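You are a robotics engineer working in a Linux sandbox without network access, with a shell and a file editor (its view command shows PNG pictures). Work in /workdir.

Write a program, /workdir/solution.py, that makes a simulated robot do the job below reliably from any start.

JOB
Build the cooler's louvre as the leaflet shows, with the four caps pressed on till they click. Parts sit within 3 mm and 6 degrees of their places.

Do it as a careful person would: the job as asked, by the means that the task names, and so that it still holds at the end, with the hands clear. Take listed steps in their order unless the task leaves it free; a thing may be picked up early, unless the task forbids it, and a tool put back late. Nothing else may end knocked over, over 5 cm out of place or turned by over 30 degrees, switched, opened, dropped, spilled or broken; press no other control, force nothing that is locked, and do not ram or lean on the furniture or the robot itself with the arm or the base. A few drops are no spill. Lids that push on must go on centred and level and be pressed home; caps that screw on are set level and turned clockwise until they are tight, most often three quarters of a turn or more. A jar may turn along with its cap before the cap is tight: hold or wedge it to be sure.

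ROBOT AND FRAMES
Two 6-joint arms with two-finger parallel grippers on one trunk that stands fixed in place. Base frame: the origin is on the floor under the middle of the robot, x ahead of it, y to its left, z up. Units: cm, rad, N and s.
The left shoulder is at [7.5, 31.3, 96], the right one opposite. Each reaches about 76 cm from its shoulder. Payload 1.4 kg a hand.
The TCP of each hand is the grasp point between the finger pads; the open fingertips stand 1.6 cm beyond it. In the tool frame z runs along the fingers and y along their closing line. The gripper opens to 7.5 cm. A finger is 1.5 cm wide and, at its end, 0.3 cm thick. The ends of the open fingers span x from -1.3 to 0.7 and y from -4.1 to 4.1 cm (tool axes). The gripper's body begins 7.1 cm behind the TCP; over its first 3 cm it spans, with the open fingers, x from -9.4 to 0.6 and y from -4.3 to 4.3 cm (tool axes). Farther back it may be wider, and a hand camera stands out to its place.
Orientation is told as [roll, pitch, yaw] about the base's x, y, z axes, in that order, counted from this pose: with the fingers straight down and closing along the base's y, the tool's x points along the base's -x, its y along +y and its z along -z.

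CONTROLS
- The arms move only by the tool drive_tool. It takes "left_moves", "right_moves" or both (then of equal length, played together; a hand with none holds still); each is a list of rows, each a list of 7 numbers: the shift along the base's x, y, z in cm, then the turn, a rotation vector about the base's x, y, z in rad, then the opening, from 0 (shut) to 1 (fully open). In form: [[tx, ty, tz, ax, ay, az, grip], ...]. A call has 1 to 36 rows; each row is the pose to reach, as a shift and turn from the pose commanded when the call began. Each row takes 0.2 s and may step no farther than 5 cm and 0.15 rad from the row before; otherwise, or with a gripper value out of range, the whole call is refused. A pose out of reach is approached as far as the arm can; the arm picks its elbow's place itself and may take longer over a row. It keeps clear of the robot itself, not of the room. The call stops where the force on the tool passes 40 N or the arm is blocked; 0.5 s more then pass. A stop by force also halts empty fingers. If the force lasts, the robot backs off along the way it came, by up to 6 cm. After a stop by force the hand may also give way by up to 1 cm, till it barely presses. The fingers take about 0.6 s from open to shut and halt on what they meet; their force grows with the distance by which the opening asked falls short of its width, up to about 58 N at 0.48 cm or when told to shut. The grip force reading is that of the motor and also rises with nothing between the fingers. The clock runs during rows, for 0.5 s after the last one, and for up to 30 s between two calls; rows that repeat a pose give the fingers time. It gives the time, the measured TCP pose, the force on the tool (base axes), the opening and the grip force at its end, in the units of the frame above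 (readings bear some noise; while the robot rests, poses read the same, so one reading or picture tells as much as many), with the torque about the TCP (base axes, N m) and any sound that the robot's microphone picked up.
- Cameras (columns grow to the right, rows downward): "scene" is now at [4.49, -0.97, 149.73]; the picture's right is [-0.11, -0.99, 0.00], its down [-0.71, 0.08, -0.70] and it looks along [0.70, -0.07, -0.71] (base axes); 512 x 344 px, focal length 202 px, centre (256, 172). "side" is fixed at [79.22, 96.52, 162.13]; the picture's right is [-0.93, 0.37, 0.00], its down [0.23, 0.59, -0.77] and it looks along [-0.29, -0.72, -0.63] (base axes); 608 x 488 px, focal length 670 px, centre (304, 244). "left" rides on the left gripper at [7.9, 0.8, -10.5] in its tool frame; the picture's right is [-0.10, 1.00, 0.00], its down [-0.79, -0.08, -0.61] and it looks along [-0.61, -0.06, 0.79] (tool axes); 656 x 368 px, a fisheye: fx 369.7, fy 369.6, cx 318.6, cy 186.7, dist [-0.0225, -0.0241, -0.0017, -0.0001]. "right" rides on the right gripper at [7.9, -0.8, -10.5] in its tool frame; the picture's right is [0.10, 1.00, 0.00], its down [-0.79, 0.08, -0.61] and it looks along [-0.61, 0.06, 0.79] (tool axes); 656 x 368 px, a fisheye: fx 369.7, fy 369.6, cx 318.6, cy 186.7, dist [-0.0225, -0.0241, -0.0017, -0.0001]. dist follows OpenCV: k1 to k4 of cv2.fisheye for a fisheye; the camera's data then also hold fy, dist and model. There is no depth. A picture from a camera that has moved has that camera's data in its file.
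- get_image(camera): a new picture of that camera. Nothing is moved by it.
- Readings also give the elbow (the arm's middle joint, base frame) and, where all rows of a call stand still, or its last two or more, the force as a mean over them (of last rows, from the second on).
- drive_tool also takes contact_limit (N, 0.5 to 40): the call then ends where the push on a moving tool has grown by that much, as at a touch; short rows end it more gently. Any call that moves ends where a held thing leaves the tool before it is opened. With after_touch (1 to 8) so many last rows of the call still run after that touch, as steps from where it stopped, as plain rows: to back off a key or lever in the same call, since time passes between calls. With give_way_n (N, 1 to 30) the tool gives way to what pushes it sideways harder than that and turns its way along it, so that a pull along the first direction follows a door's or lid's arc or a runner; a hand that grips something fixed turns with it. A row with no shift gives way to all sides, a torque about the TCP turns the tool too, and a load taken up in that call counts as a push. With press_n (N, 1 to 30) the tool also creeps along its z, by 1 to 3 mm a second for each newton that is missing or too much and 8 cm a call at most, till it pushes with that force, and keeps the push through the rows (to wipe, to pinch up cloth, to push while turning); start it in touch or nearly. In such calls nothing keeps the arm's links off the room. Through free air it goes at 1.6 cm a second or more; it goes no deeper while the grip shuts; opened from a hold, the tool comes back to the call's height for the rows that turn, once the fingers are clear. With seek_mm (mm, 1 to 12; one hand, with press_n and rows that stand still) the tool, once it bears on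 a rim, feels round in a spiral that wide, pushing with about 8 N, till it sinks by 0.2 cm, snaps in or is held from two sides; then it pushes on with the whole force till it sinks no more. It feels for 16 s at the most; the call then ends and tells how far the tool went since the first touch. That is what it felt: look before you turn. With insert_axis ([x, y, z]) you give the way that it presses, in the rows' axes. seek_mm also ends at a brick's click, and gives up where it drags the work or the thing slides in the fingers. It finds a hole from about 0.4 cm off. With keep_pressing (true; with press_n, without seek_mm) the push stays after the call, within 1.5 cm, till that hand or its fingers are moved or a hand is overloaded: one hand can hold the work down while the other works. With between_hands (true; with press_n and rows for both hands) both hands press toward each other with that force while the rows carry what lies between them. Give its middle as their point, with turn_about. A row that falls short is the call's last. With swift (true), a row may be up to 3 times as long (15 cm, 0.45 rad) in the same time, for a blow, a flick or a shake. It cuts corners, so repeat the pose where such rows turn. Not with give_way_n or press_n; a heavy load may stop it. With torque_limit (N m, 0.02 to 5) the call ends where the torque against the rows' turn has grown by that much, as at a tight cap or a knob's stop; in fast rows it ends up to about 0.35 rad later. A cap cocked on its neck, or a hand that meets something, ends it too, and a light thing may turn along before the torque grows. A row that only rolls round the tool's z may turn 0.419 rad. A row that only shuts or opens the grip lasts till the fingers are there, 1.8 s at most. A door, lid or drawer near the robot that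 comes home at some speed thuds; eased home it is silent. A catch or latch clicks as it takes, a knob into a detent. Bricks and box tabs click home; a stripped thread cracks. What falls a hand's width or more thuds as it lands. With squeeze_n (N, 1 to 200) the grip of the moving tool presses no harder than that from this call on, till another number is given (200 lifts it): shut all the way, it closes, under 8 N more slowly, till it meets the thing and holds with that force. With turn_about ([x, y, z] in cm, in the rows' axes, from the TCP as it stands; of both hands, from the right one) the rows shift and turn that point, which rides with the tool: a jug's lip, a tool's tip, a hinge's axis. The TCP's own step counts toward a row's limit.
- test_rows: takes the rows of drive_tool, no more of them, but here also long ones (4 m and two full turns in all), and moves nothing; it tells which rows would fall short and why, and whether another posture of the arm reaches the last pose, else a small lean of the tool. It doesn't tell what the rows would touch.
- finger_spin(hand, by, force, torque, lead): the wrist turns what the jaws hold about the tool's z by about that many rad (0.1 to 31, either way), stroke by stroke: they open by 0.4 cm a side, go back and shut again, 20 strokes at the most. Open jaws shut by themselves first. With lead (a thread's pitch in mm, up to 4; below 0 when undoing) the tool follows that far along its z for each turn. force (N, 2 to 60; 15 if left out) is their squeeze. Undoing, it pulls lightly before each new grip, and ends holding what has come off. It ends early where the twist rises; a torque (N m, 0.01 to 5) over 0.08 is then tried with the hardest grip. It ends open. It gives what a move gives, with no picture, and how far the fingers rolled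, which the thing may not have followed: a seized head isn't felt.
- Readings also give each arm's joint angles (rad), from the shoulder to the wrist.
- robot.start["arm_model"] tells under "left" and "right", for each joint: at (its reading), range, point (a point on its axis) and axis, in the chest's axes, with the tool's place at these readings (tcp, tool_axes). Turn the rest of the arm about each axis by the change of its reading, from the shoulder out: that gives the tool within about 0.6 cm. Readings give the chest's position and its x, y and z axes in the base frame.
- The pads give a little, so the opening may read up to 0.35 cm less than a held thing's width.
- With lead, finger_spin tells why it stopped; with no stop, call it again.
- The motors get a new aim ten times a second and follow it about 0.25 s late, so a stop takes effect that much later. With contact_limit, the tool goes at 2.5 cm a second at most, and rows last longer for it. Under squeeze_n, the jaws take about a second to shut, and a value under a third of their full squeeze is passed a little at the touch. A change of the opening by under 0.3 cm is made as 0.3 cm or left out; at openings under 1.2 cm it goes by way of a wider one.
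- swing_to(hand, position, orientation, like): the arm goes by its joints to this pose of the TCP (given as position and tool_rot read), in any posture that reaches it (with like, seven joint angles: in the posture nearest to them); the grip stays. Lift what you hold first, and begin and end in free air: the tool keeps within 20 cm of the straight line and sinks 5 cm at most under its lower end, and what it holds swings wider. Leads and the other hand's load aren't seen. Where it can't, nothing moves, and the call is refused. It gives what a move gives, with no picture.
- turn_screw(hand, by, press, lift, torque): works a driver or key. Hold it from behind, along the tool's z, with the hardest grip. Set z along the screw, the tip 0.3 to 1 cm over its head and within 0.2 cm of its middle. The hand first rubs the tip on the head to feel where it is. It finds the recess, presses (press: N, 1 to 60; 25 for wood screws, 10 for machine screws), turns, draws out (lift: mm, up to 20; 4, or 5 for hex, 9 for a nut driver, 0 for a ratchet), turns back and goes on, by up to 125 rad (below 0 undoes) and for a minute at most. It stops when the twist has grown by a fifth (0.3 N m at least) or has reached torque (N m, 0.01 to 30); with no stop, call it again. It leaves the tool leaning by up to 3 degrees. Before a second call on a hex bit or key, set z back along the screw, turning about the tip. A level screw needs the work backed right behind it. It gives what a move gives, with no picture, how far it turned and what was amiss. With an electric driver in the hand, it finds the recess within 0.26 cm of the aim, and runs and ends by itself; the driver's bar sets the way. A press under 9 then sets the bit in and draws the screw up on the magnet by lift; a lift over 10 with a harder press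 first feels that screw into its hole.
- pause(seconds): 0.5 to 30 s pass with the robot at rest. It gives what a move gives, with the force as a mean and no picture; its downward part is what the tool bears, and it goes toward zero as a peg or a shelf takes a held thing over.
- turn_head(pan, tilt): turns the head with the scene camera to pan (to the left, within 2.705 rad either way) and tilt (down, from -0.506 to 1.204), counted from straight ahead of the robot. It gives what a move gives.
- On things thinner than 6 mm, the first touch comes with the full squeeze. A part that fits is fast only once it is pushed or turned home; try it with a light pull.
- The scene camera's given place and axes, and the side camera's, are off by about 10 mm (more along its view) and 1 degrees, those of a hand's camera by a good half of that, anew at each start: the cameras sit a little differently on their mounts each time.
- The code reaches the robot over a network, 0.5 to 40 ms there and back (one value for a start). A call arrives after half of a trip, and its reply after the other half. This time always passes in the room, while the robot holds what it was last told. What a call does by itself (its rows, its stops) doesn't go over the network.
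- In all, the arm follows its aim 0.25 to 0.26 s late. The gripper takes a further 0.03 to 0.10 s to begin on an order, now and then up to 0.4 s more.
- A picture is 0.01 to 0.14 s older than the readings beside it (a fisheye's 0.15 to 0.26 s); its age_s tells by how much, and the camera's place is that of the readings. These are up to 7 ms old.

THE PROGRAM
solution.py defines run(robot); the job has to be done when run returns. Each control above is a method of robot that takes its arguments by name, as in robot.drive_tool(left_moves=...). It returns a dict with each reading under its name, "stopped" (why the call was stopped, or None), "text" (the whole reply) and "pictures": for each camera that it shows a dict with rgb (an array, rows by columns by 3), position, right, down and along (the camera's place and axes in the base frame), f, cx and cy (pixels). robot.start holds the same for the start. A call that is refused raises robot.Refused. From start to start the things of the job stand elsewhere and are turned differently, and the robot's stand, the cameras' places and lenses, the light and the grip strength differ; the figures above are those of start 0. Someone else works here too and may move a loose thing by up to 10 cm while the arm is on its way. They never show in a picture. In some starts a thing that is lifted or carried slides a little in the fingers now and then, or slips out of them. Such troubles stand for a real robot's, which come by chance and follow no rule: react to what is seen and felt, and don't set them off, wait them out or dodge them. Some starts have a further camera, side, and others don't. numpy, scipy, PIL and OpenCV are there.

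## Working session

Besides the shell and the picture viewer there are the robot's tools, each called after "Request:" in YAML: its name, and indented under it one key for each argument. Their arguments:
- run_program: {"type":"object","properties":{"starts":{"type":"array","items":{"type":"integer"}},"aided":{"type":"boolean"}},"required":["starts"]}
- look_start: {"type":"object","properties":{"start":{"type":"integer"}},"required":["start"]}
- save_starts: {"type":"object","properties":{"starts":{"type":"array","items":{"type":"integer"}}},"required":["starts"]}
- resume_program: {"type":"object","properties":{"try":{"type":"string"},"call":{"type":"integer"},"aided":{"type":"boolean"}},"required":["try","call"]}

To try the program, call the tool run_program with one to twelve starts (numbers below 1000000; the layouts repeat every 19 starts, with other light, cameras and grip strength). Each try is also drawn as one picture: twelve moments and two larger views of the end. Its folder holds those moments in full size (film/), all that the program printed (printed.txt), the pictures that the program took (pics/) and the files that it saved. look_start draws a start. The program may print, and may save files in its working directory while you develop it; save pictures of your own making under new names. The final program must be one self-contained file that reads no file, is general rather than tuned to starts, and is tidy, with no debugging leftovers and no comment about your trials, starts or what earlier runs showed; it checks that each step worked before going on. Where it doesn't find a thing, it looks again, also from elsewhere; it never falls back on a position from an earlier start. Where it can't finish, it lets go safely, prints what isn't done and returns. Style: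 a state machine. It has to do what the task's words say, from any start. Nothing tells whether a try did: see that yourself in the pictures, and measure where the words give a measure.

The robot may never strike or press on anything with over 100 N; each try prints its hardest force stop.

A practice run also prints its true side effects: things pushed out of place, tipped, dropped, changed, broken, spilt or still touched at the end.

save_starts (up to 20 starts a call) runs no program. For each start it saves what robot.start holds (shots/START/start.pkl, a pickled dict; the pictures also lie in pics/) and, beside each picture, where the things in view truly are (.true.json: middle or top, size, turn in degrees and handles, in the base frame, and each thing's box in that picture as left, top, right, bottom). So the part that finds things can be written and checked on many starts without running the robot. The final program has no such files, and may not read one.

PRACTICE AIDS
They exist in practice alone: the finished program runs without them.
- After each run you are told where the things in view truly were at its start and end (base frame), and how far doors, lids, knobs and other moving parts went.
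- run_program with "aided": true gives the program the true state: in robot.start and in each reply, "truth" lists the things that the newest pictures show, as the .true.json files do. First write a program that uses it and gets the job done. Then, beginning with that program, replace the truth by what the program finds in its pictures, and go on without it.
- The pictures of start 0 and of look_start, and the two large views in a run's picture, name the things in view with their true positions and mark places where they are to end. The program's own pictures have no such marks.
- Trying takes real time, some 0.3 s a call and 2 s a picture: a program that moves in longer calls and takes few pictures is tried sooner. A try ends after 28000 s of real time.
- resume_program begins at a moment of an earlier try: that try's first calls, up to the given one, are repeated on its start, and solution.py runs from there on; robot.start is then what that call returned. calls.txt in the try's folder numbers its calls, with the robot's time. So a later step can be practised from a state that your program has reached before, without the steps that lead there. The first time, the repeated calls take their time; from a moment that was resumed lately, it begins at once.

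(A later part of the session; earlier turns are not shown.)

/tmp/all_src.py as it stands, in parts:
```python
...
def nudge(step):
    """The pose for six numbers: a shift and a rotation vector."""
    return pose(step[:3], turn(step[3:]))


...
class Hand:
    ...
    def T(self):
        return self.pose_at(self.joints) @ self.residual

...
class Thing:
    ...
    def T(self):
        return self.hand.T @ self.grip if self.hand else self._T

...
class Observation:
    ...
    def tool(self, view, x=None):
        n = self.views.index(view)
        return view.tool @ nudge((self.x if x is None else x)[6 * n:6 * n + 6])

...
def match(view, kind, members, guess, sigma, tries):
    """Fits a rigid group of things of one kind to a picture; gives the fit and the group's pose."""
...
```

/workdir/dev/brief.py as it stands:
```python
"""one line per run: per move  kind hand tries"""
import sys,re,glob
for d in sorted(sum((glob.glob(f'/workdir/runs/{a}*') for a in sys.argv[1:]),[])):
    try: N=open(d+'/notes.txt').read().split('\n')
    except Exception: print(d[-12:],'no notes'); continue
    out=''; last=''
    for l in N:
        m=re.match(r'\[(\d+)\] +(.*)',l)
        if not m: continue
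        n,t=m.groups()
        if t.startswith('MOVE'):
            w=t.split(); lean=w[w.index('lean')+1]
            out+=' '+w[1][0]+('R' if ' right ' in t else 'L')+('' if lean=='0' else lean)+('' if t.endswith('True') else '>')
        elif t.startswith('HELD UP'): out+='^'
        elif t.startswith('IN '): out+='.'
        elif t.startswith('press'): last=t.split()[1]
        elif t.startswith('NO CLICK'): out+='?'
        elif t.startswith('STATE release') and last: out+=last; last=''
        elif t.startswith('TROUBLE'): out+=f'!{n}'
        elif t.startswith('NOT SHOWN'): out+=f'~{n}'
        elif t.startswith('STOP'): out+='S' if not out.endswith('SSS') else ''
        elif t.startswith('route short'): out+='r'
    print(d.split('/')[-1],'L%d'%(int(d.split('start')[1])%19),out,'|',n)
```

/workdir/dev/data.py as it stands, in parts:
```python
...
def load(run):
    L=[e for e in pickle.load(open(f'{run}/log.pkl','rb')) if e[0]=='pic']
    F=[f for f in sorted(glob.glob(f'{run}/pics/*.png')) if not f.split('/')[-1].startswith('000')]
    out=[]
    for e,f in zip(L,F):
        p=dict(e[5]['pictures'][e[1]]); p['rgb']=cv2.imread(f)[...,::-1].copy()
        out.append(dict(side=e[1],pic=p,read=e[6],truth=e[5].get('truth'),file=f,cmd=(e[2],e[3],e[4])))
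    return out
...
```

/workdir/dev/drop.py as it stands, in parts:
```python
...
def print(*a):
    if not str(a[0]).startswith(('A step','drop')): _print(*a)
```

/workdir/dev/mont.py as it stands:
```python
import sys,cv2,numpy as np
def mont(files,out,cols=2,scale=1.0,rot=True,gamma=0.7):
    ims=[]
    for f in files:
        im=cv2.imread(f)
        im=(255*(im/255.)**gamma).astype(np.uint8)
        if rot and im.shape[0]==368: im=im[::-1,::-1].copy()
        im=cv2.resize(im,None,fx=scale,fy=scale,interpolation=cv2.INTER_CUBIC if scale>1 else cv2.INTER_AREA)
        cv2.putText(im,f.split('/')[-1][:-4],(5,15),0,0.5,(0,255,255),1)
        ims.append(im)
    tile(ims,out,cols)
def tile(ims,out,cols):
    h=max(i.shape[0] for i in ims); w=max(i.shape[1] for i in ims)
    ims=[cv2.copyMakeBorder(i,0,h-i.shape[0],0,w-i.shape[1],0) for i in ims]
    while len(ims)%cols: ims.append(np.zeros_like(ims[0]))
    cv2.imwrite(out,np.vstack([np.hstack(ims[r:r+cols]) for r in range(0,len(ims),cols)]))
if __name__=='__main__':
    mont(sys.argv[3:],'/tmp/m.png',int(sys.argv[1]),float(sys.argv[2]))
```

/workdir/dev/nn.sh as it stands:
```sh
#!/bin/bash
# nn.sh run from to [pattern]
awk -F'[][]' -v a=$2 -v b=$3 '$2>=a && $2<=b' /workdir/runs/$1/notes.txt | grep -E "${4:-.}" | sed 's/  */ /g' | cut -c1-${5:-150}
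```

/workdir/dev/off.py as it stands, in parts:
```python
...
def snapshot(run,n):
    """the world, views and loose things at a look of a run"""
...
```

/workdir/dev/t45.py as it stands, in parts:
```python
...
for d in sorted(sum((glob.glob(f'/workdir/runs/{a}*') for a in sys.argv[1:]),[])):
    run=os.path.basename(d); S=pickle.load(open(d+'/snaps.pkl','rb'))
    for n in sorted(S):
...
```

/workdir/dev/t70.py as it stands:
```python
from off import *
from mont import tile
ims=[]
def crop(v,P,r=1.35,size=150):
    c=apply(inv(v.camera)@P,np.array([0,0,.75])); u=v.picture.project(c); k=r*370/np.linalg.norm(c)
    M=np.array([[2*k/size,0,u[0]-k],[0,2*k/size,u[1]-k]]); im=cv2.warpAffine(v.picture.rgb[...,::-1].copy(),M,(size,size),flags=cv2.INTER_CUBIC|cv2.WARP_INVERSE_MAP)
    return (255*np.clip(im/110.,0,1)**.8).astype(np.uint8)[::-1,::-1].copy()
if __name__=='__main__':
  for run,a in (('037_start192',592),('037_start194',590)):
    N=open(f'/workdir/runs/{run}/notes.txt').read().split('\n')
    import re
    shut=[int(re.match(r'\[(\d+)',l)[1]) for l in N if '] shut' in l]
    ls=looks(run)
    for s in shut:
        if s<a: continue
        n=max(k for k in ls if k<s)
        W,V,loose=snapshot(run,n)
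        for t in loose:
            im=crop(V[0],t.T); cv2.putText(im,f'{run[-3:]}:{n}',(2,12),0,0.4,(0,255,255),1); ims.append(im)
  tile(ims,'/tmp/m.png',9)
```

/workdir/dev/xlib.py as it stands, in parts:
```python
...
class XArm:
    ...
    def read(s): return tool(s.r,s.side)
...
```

Request:
run_program:
  starts: [2,3,4,5,6,8]

```text
start 2: the program ran to its end; ended at 826 s after 325 calls; force stops 0; side effects: none; picture: runs/038_start2/film.png
truly, at the start (base frame, cm): vane middle [55.1, 33.2, 75.7], turned -82.0 degrees; vane middle [55.5, 30.4, 75.7], turned -82.0 degrees; vane middle [55.9, 27.7, 75.7], turned -82.0 degrees; vane middle [56.3, 24.9, 75.7], turned -82.0 degrees; vane middle [56.7, 22.1, 75.7], turned -82.0 degrees; vane middle [57.1, 19.3, 75.7], turned -82.0 degrees; vane middle [57.5, 16.6, 75.7], turned -82.0 degrees; vane middle [57.9, 13.8, 75.7], turned -82.0 degrees; link bar middle [44.1, -29.8, 75.5], turned -96.0 degrees; keeper strip middle [54.7, -40.9, 75.1], turned -90.0 degrees; keeper strip middle [60.1, -40.9, 75.1], turned -90.0 degrees; press cap middle [74.1, -23.7, 74.2], turned -151.0 degrees; press cap middle [52.2, -21.7, 74.2], turned -174.0 degrees; press cap middle [49.4, -31.0, 74.2], turned -56.0 degrees; press cap middle [69.7, -19.2, 74.2], turned 19.0 degrees; strip rest middle [57.4, -40.9, 74.0], turned -90.0 degrees
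truly, at the end (base frame, cm): vane middle [55.1, 33.2, 75.7], turned -82.0 degrees; vane middle [55.5, 30.4, 75.7], turned -82.0 degrees; vane middle [55.9, 27.7, 75.7], turned -82.0 degrees; vane middle [56.3, 24.9, 75.7], turned -82.0 degrees; vane middle [56.7, 22.1, 75.7], turned -82.0 degrees; vane middle [57.1, 19.3, 75.7], turned -82.0 degrees; vane middle [57.5, 16.6, 75.7], turned -82.0 degrees; vane middle [57.9, 13.8, 75.7], turned -82.0 degrees; link bar middle [44.1, -29.8, 75.5], turned -96.0 degrees; keeper strip middle [54.7, -40.9, 75.1], turned -90.0 degrees; keeper strip middle [60.1, -40.9, 75.1], turned -90.0 degrees; press cap middle [63.0, -18.3, 79.8], turned -150.0 degrees; press cap middle [48.1, -17.1, 79.8], turned 28.0 degrees; press cap middle [50.1, 7.2, 79.8], turned -1.0 degrees; press cap middle [69.7, -19.2, 74.2], turned 19.0 degrees; strip rest middle [57.4, -40.9, 74.0], turned -90.0 degrees
The louvre is built.

start 3: the program ran to its end; ended at 1081 s after 421 calls; force stops 0; side effects: none; picture: runs/038_start3/film.png
truly, at the start (base frame, cm): vane middle [58.4, 26.7, 76.4], turned -127.0 degrees; vane middle [56.8, 24.4, 76.4], turned -127.0 degrees; vane middle [55.1, 22.2, 76.4], turned -127.0 degrees; vane middle [53.4, 19.9, 76.4], turned -127.0 degrees; vane middle [51.8, 17.7, 76.4], turned -127.0 degrees; vane middle [50.1, 15.4, 76.4], turned -127.0 degrees; vane middle [48.4, 13.2, 76.4], turned -127.0 degrees; vane middle [46.8, 10.9, 76.4], turned -127.0 degrees; link bar middle [40.6, -56.8, 76.2], turned 70.0 degrees; keeper strip middle [51.1, -47.7, 75.8], turned -104.0 degrees; keeper strip middle [56.3, -49.0, 75.8], turned -104.0 degrees; press cap middle [45.7, -36.4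, 74.9], turned -20.0 degrees; press cap middle [40.4, -13.2, 74.9], turned 58.0 degrees; press cap middle [36.2, -43.5, 74.9], turned -163.0 degrees; press cap middle [64.0, -39.3, 74.9], turned 88.0 degrees; strip rest middle [53.7, -48.4, 74.7], turned -104.0 degrees
truly, at the end (base frame, cm): vane middle [58.4, 26.7, 76.4], turned -127.0 degrees; vane middle [56.8, 24.4, 76.4], turned -127.0 degrees; vane middle [55.1, 22.2, 76.4], turned -127.0 degrees; vane middle [53.4, 19.9, 76.4], turned -127.0 degrees; vane middle [51.8, 17.7, 76.4], turned -127.0 degrees; vane middle [50.1, 15.4, 76.4], turned -127.0 degrees; vane middle [48.4, 13.2, 76.4], turned -127.0 degrees; vane middle [46.8, 10.9, 76.4], turned -127.0 degrees; link bar middle [40.6, -56.8, 76.2], turned 70.0 degrees; keeper strip middle [51.1, -47.7, 75.8], turned -104.0 degrees; keeper strip middle [56.3, -49.0, 75.8], turned -104.0 degrees; press cap middle [46.1, -27.7, 80.5], turned -79.0 degrees; press cap middle [48.9, -3.4, 80.5], turned 54.0 degrees; press cap middle [61.0, -29.4, 80.5], turned -126.0 degrees; press cap middle [64.0, -39.3, 74.9], turned 88.0 degrees; strip rest middle [53.7, -48.4, 74.7], turned -104.0 degrees
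The louvre is built.

start 4: the program ran to its end; ended at 1256 s after 424 calls; force stops 0; side effects: none; picture: runs/038_start4/film.png
truly, at the start (base frame, cm): vane middle [54.0, 42.9, 76.4], turned -96.0 degrees; vane middle [53.7, 40.1, 76.4], turned -96.0 degrees; vane middle [53.4, 37.3, 76.4], turned -96.0 degrees; vane middle [53.1, 34.6, 76.4], turned -96.0 degrees; vane middle [52.8, 31.8, 76.4], turned -96.0 degrees; vane middle [52.5, 29.0, 76.4], turned -96.0 degrees; vane middle [52.2, 26.2, 76.4], turned -96.0 degrees; vane middle [51.9, 23.4, 76.4], turned -96.0 degrees; link bar middle [38.7, -22.0, 76.2], turned 67.0 degrees; keeper strip middle [47.8, -30.5, 75.8], turned -86.0 degrees; keeper strip middle [53.2, -30.1, 75.8], turned -86.0 degrees; press cap middle [66.8, 0.3, 74.9], turned 141.0 degrees; press cap middle [54.7, -13.0, 74.9], turned 155.0 degrees; press cap middle [37.7, -8.9, 74.9], turned 115.0 degrees; press cap middle [62.6, -30.5, 74.9], turned 71.0 degrees; strip rest middle [50.5, -30.3, 74.7], turned -86.0 degrees
truly, at the end (base frame, cm): vane middle [54.0, 42.9, 76.4], turned -96.0 degrees; vane middle [53.7, 40.1, 76.4], turned -96.0 degrees; vane middle [53.4, 37.3, 76.4], turned -96.0 degrees; vane middle [53.1, 34.6, 76.4], turned -96.0 degrees; vane middle [52.8, 31.8, 76.4], turned -96.0 degrees; vane middle [52.5, 29.0, 76.4], turned -96.0 degrees; vane middle [52.2, 26.2, 76.4], turned -96.0 degrees; vane middle [51.9, 23.4, 76.4], turned -96.0 degrees; link bar middle [38.7, -22.0, 76.2], turned 67.0 degrees; keeper strip middle [47.8, -30.5, 75.8], turned -86.0 degrees; keeper strip middle [52.8, -30.3, 75.8], turned -82.0 degrees; press cap middle [45.5, -8.1, 80.5], turned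 90.0 degrees; press cap middle [60.5, -8.8, 80.5], turned 64.0 degrees; press cap middle [12.8, 9.1, 5.4], turned 99.0 degrees; press cap middle [46.6, 16.3, 80.5], turned 114.0 degrees; strip rest middle [50.5, -30.3, 74.7], turned -86.0 degrees
The louvre is built.

start 5: the program ran to its end; ended at 1159 s after 414 calls; force stops 0; side effects: louvre cap on the floor; picture: runs/038_start5/film.png
truly, at the start (base frame, cm): vane middle [27.6, 31.3, 75.4], turned -47.0 degrees; vane middle [29.6, 29.2, 75.4], turned -47.0 degrees; vane middle [31.5, 27.2, 75.4], turned -47.0 degrees; vane middle [33.4, 25.2, 75.4], turned -47.0 degrees; vane middle [35.3, 23.1, 75.4], turned -47.0 degrees; vane middle [37.3, 21.1, 75.4], turned -47.0 degrees; vane middle [39.2, 19.1, 75.4], turned -47.0 degrees; vane middle [41.1, 17.0, 75.4], turned -47.0 degrees; link bar middle [58.7, -40.0, 75.2], turned -47.0 degrees; keeper strip middle [64.9, -30.7, 74.8], turned -47.0 degrees; keeper strip middle [68.8, -27.0, 74.8], turned -47.0 degrees; press cap middle [60.2, -47.8, 73.9], turned 130.0 degrees; press cap middle [53.2, -40.5, 73.9], turned 78.0 degrees; press cap middle [39.9, -27.1, 73.9], turned -2.0 degrees; vane stand middle [34.4, 24.1, 73.8], turned -47.0 degrees; louvre frame middle [46.0, -6.3, 76.7], turned -51.0 degrees
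truly, at the end (base frame, cm): vane middle [33.4, 25.2, 75.4], turned -47.0 degrees; vane middle [41.1, 17.0, 75.4], turned -47.0 degrees; link bar middle [59.0, -40.0, 75.2], turned -48.0 degrees; keeper strip middle [64.9, -30.7, 74.8], turned -47.0 degrees; keeper strip middle [68.8, -27.0, 74.8], turned -47.0 degrees; press cap middle [59.4, -11.0, 79.5], turned -125.0 degrees; press cap middle [47.8, -20.5, 79.5], turned -96.0 degrees; press cap middle [32.4, -1.5, 79.5], turned 145.0 degrees; vane stand middle [34.4, 24.1, 73.8], turned -47.0 degrees; louvre leaflet middle [64.7, 22.9, 86.4], turned -48.0 degrees; louvre frame middle [45.9, -6.3, 76.7], turned -51.0 degrees
The louvre is built.

start 6: the program ran to its end; ended at 511 s after 200 calls; force stops 0; side effects: none; picture: runs/038_start6/film.png
truly, at the start (base frame, cm): vane middle [54.4, 38.4, 76.0], turned -89.0 degrees; vane middle [54.5, 35.6, 76.0], turned -89.0 degrees; vane middle [54.5, 32.8, 76.0], turned -89.0 degrees; vane middle [54.6, 30.0, 76.0], turned -89.0 degrees; vane middle [54.6, 27.2, 76.0], turned -89.0 degrees; vane middle [54.7, 24.4, 76.0], turned -89.0 degrees; vane middle [54.7, 21.6, 76.0], turned -89.0 degrees; vane middle [54.8, 18.8, 76.0], turned -89.0 degrees; link bar middle [43.3, -45.7, 75.8], turned -96.0 degrees; keeper strip middle [56.5, -38.1, 75.4], turned -74.0 degrees; keeper strip middle [61.7, -36.6, 75.4], turned -74.0 degrees; press cap middle [78.2, -32.8, 74.5], turned -69.0 degrees; press cap middle [45.0, -24.0, 74.5], turned 11.0 degrees; press cap middle [68.2, -52.6, 74.5], turned 122.0 degrees; strip rest middle [59.1, -37.4, 74.3], turned -74.0 degrees; vane stand middle [54.6, 28.6, 74.5], turned -89.0 degrees
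truly, at the end (base frame, cm): vane middle [54.4, 38.4, 76.0], turned -89.0 degrees; vane middle [54.5, 35.6, 76.0], turned -89.0 degrees; vane middle [54.5, 32.8, 76.0], turned -89.0 degrees; vane middle [54.6, 30.0, 76.0], turned -89.0 degrees; vane middle [54.6, 27.2, 76.0], turned -89.0 degrees; vane middle [54.7, 24.4, 76.0], turned -89.0 degrees; vane middle [54.7, 21.6, 76.0], turned -89.0 degrees; vane middle [54.8, 18.8, 76.0], turned -89.0 degrees; link bar middle [43.3, -45.7, 75.8], turned -96.0 degrees; keeper strip middle [56.5, -38.1, 75.4], turned -74.0 degrees; keeper strip middle [61.7, -36.6, 75.4], turned -74.0 degrees; press cap middle [76.7, -21.8, 74.5], turned 124.0 degrees; press cap middle [78.2, -32.8, 74.5], turned -69.0 degrees; press cap middle [47.8, 8.2, 80.1], turned 59.0 degrees; press cap middle [64.0, -15.4, 80.1], turned 162.0 degrees; vane stand middle [54.6, 28.6, 74.5], turned -89.0 degrees
The louvre is built.

start 8: the program ran to its end; ended at 973 s after 415 calls; force stops 0; side effects: none; picture: runs/038_start8/film.png
truly, at the start (base frame, cm): vane middle [58.2, 46.3, 77.1], turned -104.0 degrees; vane middle [57.6, 43.6, 77.1], turned -104.0 degrees; vane middle [56.9, 40.9, 77.1], turned -104.0 degrees; vane middle [56.2, 38.1, 77.1], turned -104.0 degrees; vane middle [55.5, 35.4, 77.1], turned -104.0 degrees; vane middle [54.8, 32.7, 77.1], turned -104.0 degrees; vane middle [54.2, 30.0, 77.1], turned -104.0 degrees; vane middle [53.5, 27.3, 77.1], turned -104.0 degrees; link bar middle [44.8, -27.0, 76.9], turned 116.0 degrees; keeper strip middle [52.6, -23.7, 76.5], turned -82.0 degrees; keeper strip middle [57.9, -23.0, 76.5], turned -82.0 degrees; press cap middle [68.1, -27.1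, 75.6], turned -3.0 degrees; press cap middle [40.7, -14.1, 75.6], turned -78.0 degrees; press cap middle [72.5, -19.5, 75.6], turned -79.0 degrees; strip rest middle [55.2, -23.4, 75.4], turned -82.0 degrees
truly, at the end (base frame, cm): vane middle [58.2, 46.3, 77.1], turned -104.0 degrees; vane middle [57.6, 43.6, 77.1], turned -104.0 degrees; vane middle [56.9, 40.9, 77.1], turned -104.0 degrees; vane middle [56.2, 38.1, 77.1], turned -104.0 degrees; vane middle [55.5, 35.4, 77.1], turned -104.0 degrees; vane middle [54.8, 32.7, 77.1], turned -104.0 degrees; vane middle [54.2, 30.0, 77.1], turned -104.0 degrees; vane middle [53.5, 27.3, 77.1], turned -104.0 degrees; link bar middle [44.8, -27.0, 76.9], turned 116.0 degrees; keeper strip middle [52.6, -23.7, 76.5], turned -82.0 degrees; keeper strip middle [57.9, -23.0, 76.5], turned -82.0 degrees; press cap middle [61.4, -5.1, 81.3], turned 16.0 degrees; press cap middle [72.5, -19.5, 75.6], turned -79.0 degrees; press cap middle [46.5, -6.6, 81.3], turned -17.0 degrees; vane stand middle [55.9, 36.8, 75.6], turned -104.0 degrees; strip rest middle [55.2, -23.4, 75.4], turned -82.0 degrees
The louvre is built.
```

```bash
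cd /workdir/dev; python3 brief.py 038; for s in 2 3 4 5 6 8; do echo == $s; grep -E "TROUBLE|DROP|examine 0 30" ../runs/038_start$s/notes.txt | grep -v slipped | sed 's/  */ /g; s/examine 0 30/ex/' | cut -c1-70 | tr '\n' ';' ; echo; done; cat > t73.py <<'EOF'
from t70 import *
import re,glob
ims=[]
for d in sorted(glob.glob('/workdir/runs/'+sys.argv[1]+'*')):
    run=d.split('/')[-1]; N=open(d+'/notes.txt').read().split('\n')
    for l in N:
        m=re.match(r'\[(\d+)\] examine 0 30 \[ *([\d.]+) +([\d.]+) *\] ([\d.]+) (\d+) ([\d.]+)',l)
        if m:
            n=int(m[1]); W,V,loose=snapshot(run,n); S=pickle.load(open(d+'/snaps.pkl','rb'))[n]['x']; t=list(loose)[0]; V[0].tool=V[0].tool@nudge(S[:6])
            im=crop(V[0],t.T@nudge(S[6:]),size=120); cv2.putText(im,f"{run[9:]}:{n} {'UDS'[int(np.argmax([float(m[k]) for k in (2,3,4)]))]}",(2,12),0,0.4,(0,255,255),1); ims.append(im)
tile(ims,'/tmp/m.png',11)
EOF
python3 t73.py 038
```

```text
038_start2 L2  cR!30 cR>. cL.20 cR!124 cR>. cR.15 cR!210 cR>. cR>S^ cR.20 | 325
038_start3 L3  cR!29 cR>. cR.25 cR!118 cR!126 cR>!157 cR>. cR.15 cR!249 cR>!272 cR>. cL>. cR>^ cR.20 | 421
038_start4 L4  cL!28 cR>!68 cR.5 cR!161 cR>. cR>. cL>S~274^ cR.20 cL!332 cL>. cR.15 | 424
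038_start5 L5  cR!29 cR.20 cR!114 cR!123 cR>!154 cR>~197. cR>. cR>^ cR.15 cR!321r cR>. cR.15 | 414
038_start6 L6  cR!28 cR>. cL.20 cR!124 cR>. cR.20 | 200
038_start8 L8  cL!28 cR>. cR>^^^^^^^^^^!171S^ cL.20 cR!253 cR>. cR.5S cR!332 cR>. cL.25 | 415
== 2
[30] DROP cap [ 53.51 -27.79 82.95] 0.00;[80] ex [118.66 101.02] 78.18 156 66.39;[124] DROP cap [ 71.76 -21.5 83.34] 0.00;[169] ex [39.8 34.12] 35.70 228 33.97;[210] DROP cap [ 53.57 -21.48 82.89] 0.00;[266] ex [61.73 54.71] 69.54 228 59.79;[296] ex [169.97 143.13] 100.60 138 87.23;
== 3
[29] DROP cap [46.51 -6.9 83.73] 0.00;[81] ex [115.91 88.75] 73.49 144 61.74;[118] TROUBLE the cap does not show under the hand;[126] TROUBLE the cap is not where it was;[157] DROP cap [ 35.31 -45.36 81.71] 0.00;[207] ex [88.92 69.97] 59.08 126 54.86;[249] DROP cap [ 45.64 -27.87 86.06] 0.00;[272] TROUBLE the cap does not show under the hand;[315] ex [35.13 36.84] 46.78 30 35.80;[386] ex [122.62 95.53] 76.67 144 69.25;
== 4
[28] DROP cap [42.93 1.27 84.08] 0.00;[68] TROUBLE the cap is not where it was;[161] DROP cap [ 54.74 -14.04 82.67] 0.03;[251] ex [33.59 35. ] 69.27 90 60.45;[286] ex [148.91 123.32] 92.12 156 84.98;[332] DROP cap [58.63 -7.22 84.95] 0.00;[393] ex [152.16 125.49] 90.77 144 84.88;
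== 5
[29] DROP cap [ 37.54 -11.58 80.86] 0.00;[114] TROUBLE the cap does not show under the hand;[123] TROUBLE the cap is not where it was;[154] DROP cap [ 44.5 -29.04 79.77] 0.00;[207] ex [28.91 28.31] 32.42 30 27.41;[237] ex [70.43 71.63] 96.62 270 87.80;[267] ex [174.84 152.69] 103.14 210 96.89;[321] DROP cap [ 67.72 -22.19 79.03] 0.00;[377] ex [171.27 145.32] 103.90 198 97.59;
== 6
[28] DROP cap [ 46.57 -20.34 86.04] 0.00;[80] ex [174.42 146.26] 100.79 216 93.03;[124] DROP cap [ 69.79 -44.85 78.86] 0.00;[169] ex [41.68 34.18] 36.94 234 34.99;
== 8
[28] DROP cap [45.46 0.62 85.05] 0.00;[81] ex [60.08 55.84] 78.96 210 66.60;[171] TROUBLE the cap does not go in;[199] ex [187.7 161.4] 110.00 216 105.21;[253] DROP cap [ 66.55 -17.15 80.23] 0.03;[297] ex [40.81 34.88] 36.62 246 35.00;[332] DROP cap [ 62.49 -10.2 81.51] 0.00;[376] ex [39.52 34.36] 37.98 246 31.96;
```

View /tmp/m.png

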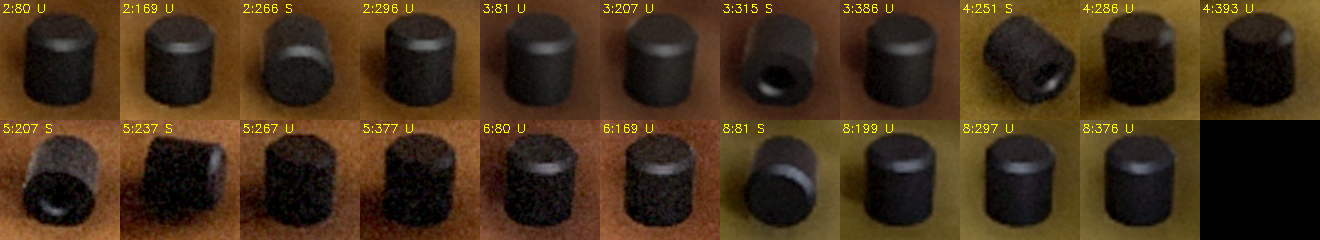

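```bash
cd /workdir/dev; P="MOVE|shut|IN|HELD|STOP|CLICK|LEFT|TROUBLE|DROP|line|lower|NOT"; ./nn.sh 038_start2 266 290 "$P" 130; echo; ./nn.sh 038_start4 251 280 "$P" 130; echo; ./nn.sh 038_start8 81 112 "$P" 130; ./nn.sh 038_start8 171 192 "$P" 130; ./nn.sh 038_start8 310 325 "STOP" 190; echo;  ./nn.sh 038_start4 46 70 "$P|found|look|take" 130
```

```text
[266] MOVE cap right 4.92 lean 0 tilt -45.00 [42.84 0.52] [ 42.5 -14. ] False
[272] shut 1.48 27.50 [-0.07 -0.08 0.01 0. 0. -0. ]
[275] STOP left None row 15: the arm would meet the robot's body; short by 2.1 cm and 0.052 rad
[281] line cap [-0.05 0.14 -0.17 0. 0. -0. ] [ 0.1 -0.7 -0.3]
[282] lower 0.53 [-0.09 0.09 0.97 0. 0. -0. ] [-1.3 -1.1 2.2]
[284] HELD UP [-0.05 0.1 0.8 0. 0. -0. ] [-1.3 -1.1 2.2]
[288] LEFT cap [ 0.18 0.22 -0.03 -0.01 -0.01 -0. ]

[251] MOVE cap left 4.78 lean 0 tilt -45.00 [35.94 4.4 ] [38. 16.] False
[259] shut 1.49 29.60 [-0.09 0.02 0.01 0.01 -0. -0. ]
[262] STOP right None row 23: the arm would meet the robot's body; short by 0.3 cm and 0.017 rad
[268] line cap [ 0. -0.02 0.1 -0. 0. -0. ] [-0.4 0.6 0.8]
[269] lower 0.80 [-0.06 -0.04 0.83 -0. 0.01 -0. ] [-0.2 -0.3 0. ]
[270] lower 0.00 [-0.05 -0.05 0.67 -0. 0.01 -0. ] [-0.3 0. 2.3]
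[274] NOT SHOWN
[274] HELD UP [-0.03 -0.01 0.55 -0. 0.01 -0. ] [-0.3 0. 2.3]
[278] LEFT cap [-0.45 0.25 0.23 0. 0. 0. ]

[81] MOVE cap right 4.94 lean 0 tilt -45.00 [ 40.28 -11.47] [ 39.5 -12. ] False
[89] shut 1.47 29.20 [-0.05 -0.09 0.01 0. 0. -0.01]
[98] line cap [-0.32 0.09 -0.07 0.02 0. 0.01] [-1. -0.7 -0.1]
[101] line cap [ 0.07 0. 0.05 0. 0. -0. ] [-0.4 -0.1 1.5]
[102] lower 0.75 [ 0.05 -0.08 1.65 0.01 0. 0. ] [-0.5 -0.9 3.3]
[104] HELD UP [ 0.04 -0.11 1.31 0.01 0.01 0. ] [-0.5 -0.9 3.3]
[107] line cap [-0.09 0.1 -0.05 0.01 0.01 -0. ] [-0.3 -0.7 1.2]
[108] lower 0.65 [-0.06 -0.01 1.5 0.01 0.01 0.01] [0.7 1.5 5.3]
[110] HELD UP [-0.04 0.17 1.71 0.02 0.01 0.01] [0.7 1.5 5.3]
[171] HELD UP [ 0.13 0.22 1.38 0.01 -0. 0.01] [-0.9 -1.6 2.9]
[171] TROUBLE the cap does not go in
[174] STOP left stopped in row 12 (left hand): the arm was blocked (forearm on the robot's body); the commanded pose is now the me
[180] line cap [-0.14 -0.24 -0.34 -0.05 -0.01 -0.01] [-0.3 0.4 -0.1]
[183] line cap [-0.03 0.02 0.02 -0.01 0. -0. ] [ 0.2 -0.2 -0.3]
[184] lower 0.72 [-0.13 0.04 0.74 -0. 0. 0. ] [-0.5 -1.3 0.1]
[185] lower 0.00 [-0.1 -0.04 0.43 -0. 0. 0. ] [-1.6 -2.6 3.4]
[187] HELD UP [-0.02 -0.04 0.36 -0. 0. 0. ] [-1.6 -2.6 3.4]
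[191] LEFT cap [ 0.13 -0.38 0.02 -0.01 -0. -0. ]
[318] STOP right None row 1: the arm can't take that pose from this posture; short by 0.0 cm and 0.07 rad

[48] found [8, 2, 1, 3] [ 58.91 -32.92]q0.93/253 c0.83 [65.13 -2.54]q0.86/234 c0.91 [ 52.2 -14.91]q0.85/240 c0.93
[62] found [8, 2, 1, 4] [ 58.91 -32.92]q0.93/253 c0.83 [65.13 -2.54]q0.86/234 c0.91 [ 52.2 -14.91]q0.85/240 c0.93 [ 40.26 -13.67]q
[62] MOVE cap right 1.16 lean 0 tilt 20.00 [ 40.26 -13.67] [35. -8.] False
[62] STATE take
[66] look r:F0.69/674 L0.00/0 t0.33/16 l:F0.79/700 L0.00/0 t0.63/17 c0.00 x [ 0.07 0.03 -0.09 0.21 0.14 0.11 -1.12 -0.46 -0.07]
[68] look r:F0.69/673 L0.00/0 t0.41/16 l:F0.77/700 L0.00/0 t0.71/18 c0.00 x [ 0.06 0.03 -0.06 0.22 0.15 0.14 -1.19 -0.47 -0.1 ]
[68] TROUBLE the cap is not where it was
```

```bash
cd /workdir/dev; python3 mont.py 2 0.55 ../runs/038_start8/look0110.jpg ../runs/038_start2/look0284.jpg; python3 - <<'EOF'
import pickle
for r,ns in (('038_start8',(102,108,174)),('038_start2',(275,282)),('038_start4',(262,270))):
    L=pickle.load(open(f'/workdir/runs/{r}/log.pkl','rb'))
    for n in ns:
        s='left' if 'left_moves' in L[n][1] else 'right'; R=L[n][2]
        print(r,n,s,R[s+'_position'],R[s+'_joint angles'],R[s+'_elbow'])
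EOF
```

```text
038_start8 102 right [39.1, -9.71, 77.79] [0.864, 1.215, 0.0, 1.089, 1.337, 2.176, -0.773] [23.41, -9.7, 105.2]
038_start8 108 right [39.04, -9.82, 77.81] [0.866, 1.197, 0.0, 1.122, 1.311, 2.182, -0.775] [23.21, -9.8, 105.6]
038_start8 174 left [12.65, 11.68, 96.81] [1.709, -0.394, 0.0, 2.269, 1.164, 2.363, 1.086] [7.09, 37.99, 120.4]
038_start2 275 left [8.45, 5.47, 105.91] [1.733, -0.279, 0.0, 1.796, 1.335, 2.192, 1.155] [6.9, 35.18, 121.42]
038_start2 282 right [40.19, -12.31, 76.36] [0.805, 1.227, 0.0, 1.141, 1.283, 2.189, -0.853] [24.6, -10.71, 104.89]
038_start4 262 right [8.07, -3.23, 98.8] [1.719, -0.251, 0.0, 2.061, 0.995, 2.154, 1.014] [6.7, -34.48, 121.61]
038_start4 270 left [37.68, 15.44, 76.25] [0.744, 1.148, 0.0, 1.286, 1.25, 2.079, -0.752] [25.2, 12.41, 106.8]
```

View /tmp/m.png

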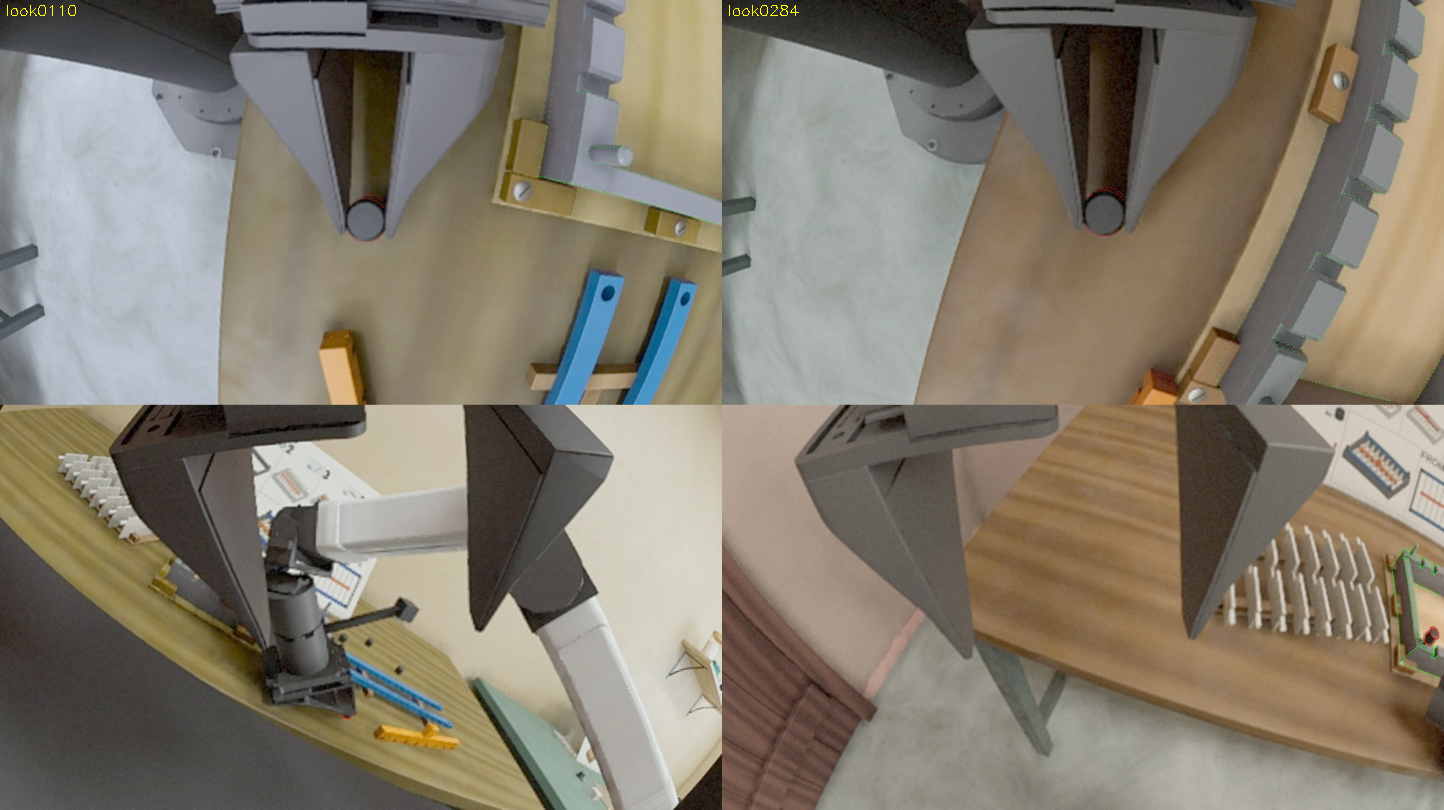

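```bash
cd /workdir/dev; cat ../src/e_kin.py | head -30; grep -h "robot's body" ../runs/0{24,25,27,28,29,31,37}_*/notes.txt | cut -c1-120 | head; python3 - <<'EOF'
import pickle,glob,numpy as np
A=[]
for d in sorted(sum((glob.glob(f'/workdir/runs/{a}_*') for a in ('029','031','037')),[])):
    L=pickle.load(open(d+'/log.pkl','rb')); q=[]
    for name,kw,R in L:
        if name=='drive_tool' and 'refused' not in R:
            s='left' if 'left_moves' in kw else 'right'; q.append([R[s+'_joint angles'][0],R[s+'_position'][0],abs(R[s+'_position'][1])])
    q=np.array(q); A.append(q[q[:,0].argmax()])
print(np.round(sorted(map(tuple,A)),2).tolist())
EOF
```

```text
# ---------------------------------------------------------------- kinematics of an arm

BASES = {"left": np.array([6.0, 30.0, 96.0]), "right": np.array([6.0, -30.0, 96.0])}
SHOULDER, UPPER, FORE, LINK = 2.0, 26.4, np.hypot(24.5, 6.0), 7.4
WRIST_TO_TCP = np.array([4.4, 0.0, 16.63])
# Joints: heading, shoulder, elbow (0 is straight), wrist pitch, wrist yaw, roll.
LOWEST = np.array([-2.5, -1.536, 0.0, -1.296, -1.536, -2.059])
HIGHEST = np.array([2.5, 2.059, 2.8, 1.776, 1.536, 2.059])
CAMERA_SWING = 0.57                     # how far the wrist's yaw may swing the camera toward the arm


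def about(axis, angles):
    """Rotations about a coordinate axis, one for each angle."""
    i, j = (axis + 1) % 3, (axis + 2) % 3
    rot = np.zeros(np.shape(angles) + (3, 3))
    rot[..., axis, axis] = 1
    rot[..., i, i] = rot[..., j, j] = np.cos(angles)
    rot[..., j, i] = np.sin(angles)
    rot[..., i, j] = -rot[..., j, i]
    return rot


def poses(positions, rots):
    T = np.zeros(np.shape(rots)[:-2] + (4, 4))
    T[..., :3, :3], T[..., :3, 3], T[..., 3, 3] = rots, positions, 1
    return T


def skeleton(side, joints):
    """The places of shoulder, elbow and the two wrist joints."""
[[0.85, 50.04, 12.38], [0.89, 39.72, 11.25], [0.91, 25.23, 5.61], [0.92, 42.67, 18.3], [1.0, 36.97, 19.38], [1.0, 38.31, 16.48], [1.02, 37.29, 21.39], [1.02, 30.56, 8.71], [1.06, 28.84, 12.35], [1.06, 27.9, 0.42], [1.07, 27.71, 0.18], [1.08, 40.87, 25.99], [1.08, 35.14, 17.4], [1.1, 37.57, 8.89], [1.11, 19.7, 10.66], [1.14, 29.24, 13.63], [1.16, 27.59, 8.89], [1.19, 28.25, 1.26], [1.22, 21.48, 0.48], [1.24, 25.93, 18.45], [1.25, 22.73, 7.56], [1.3, 30.19, 1.79], [1.36, 17.61, 13.25], [1.39, 15.9, 7.99]]
```

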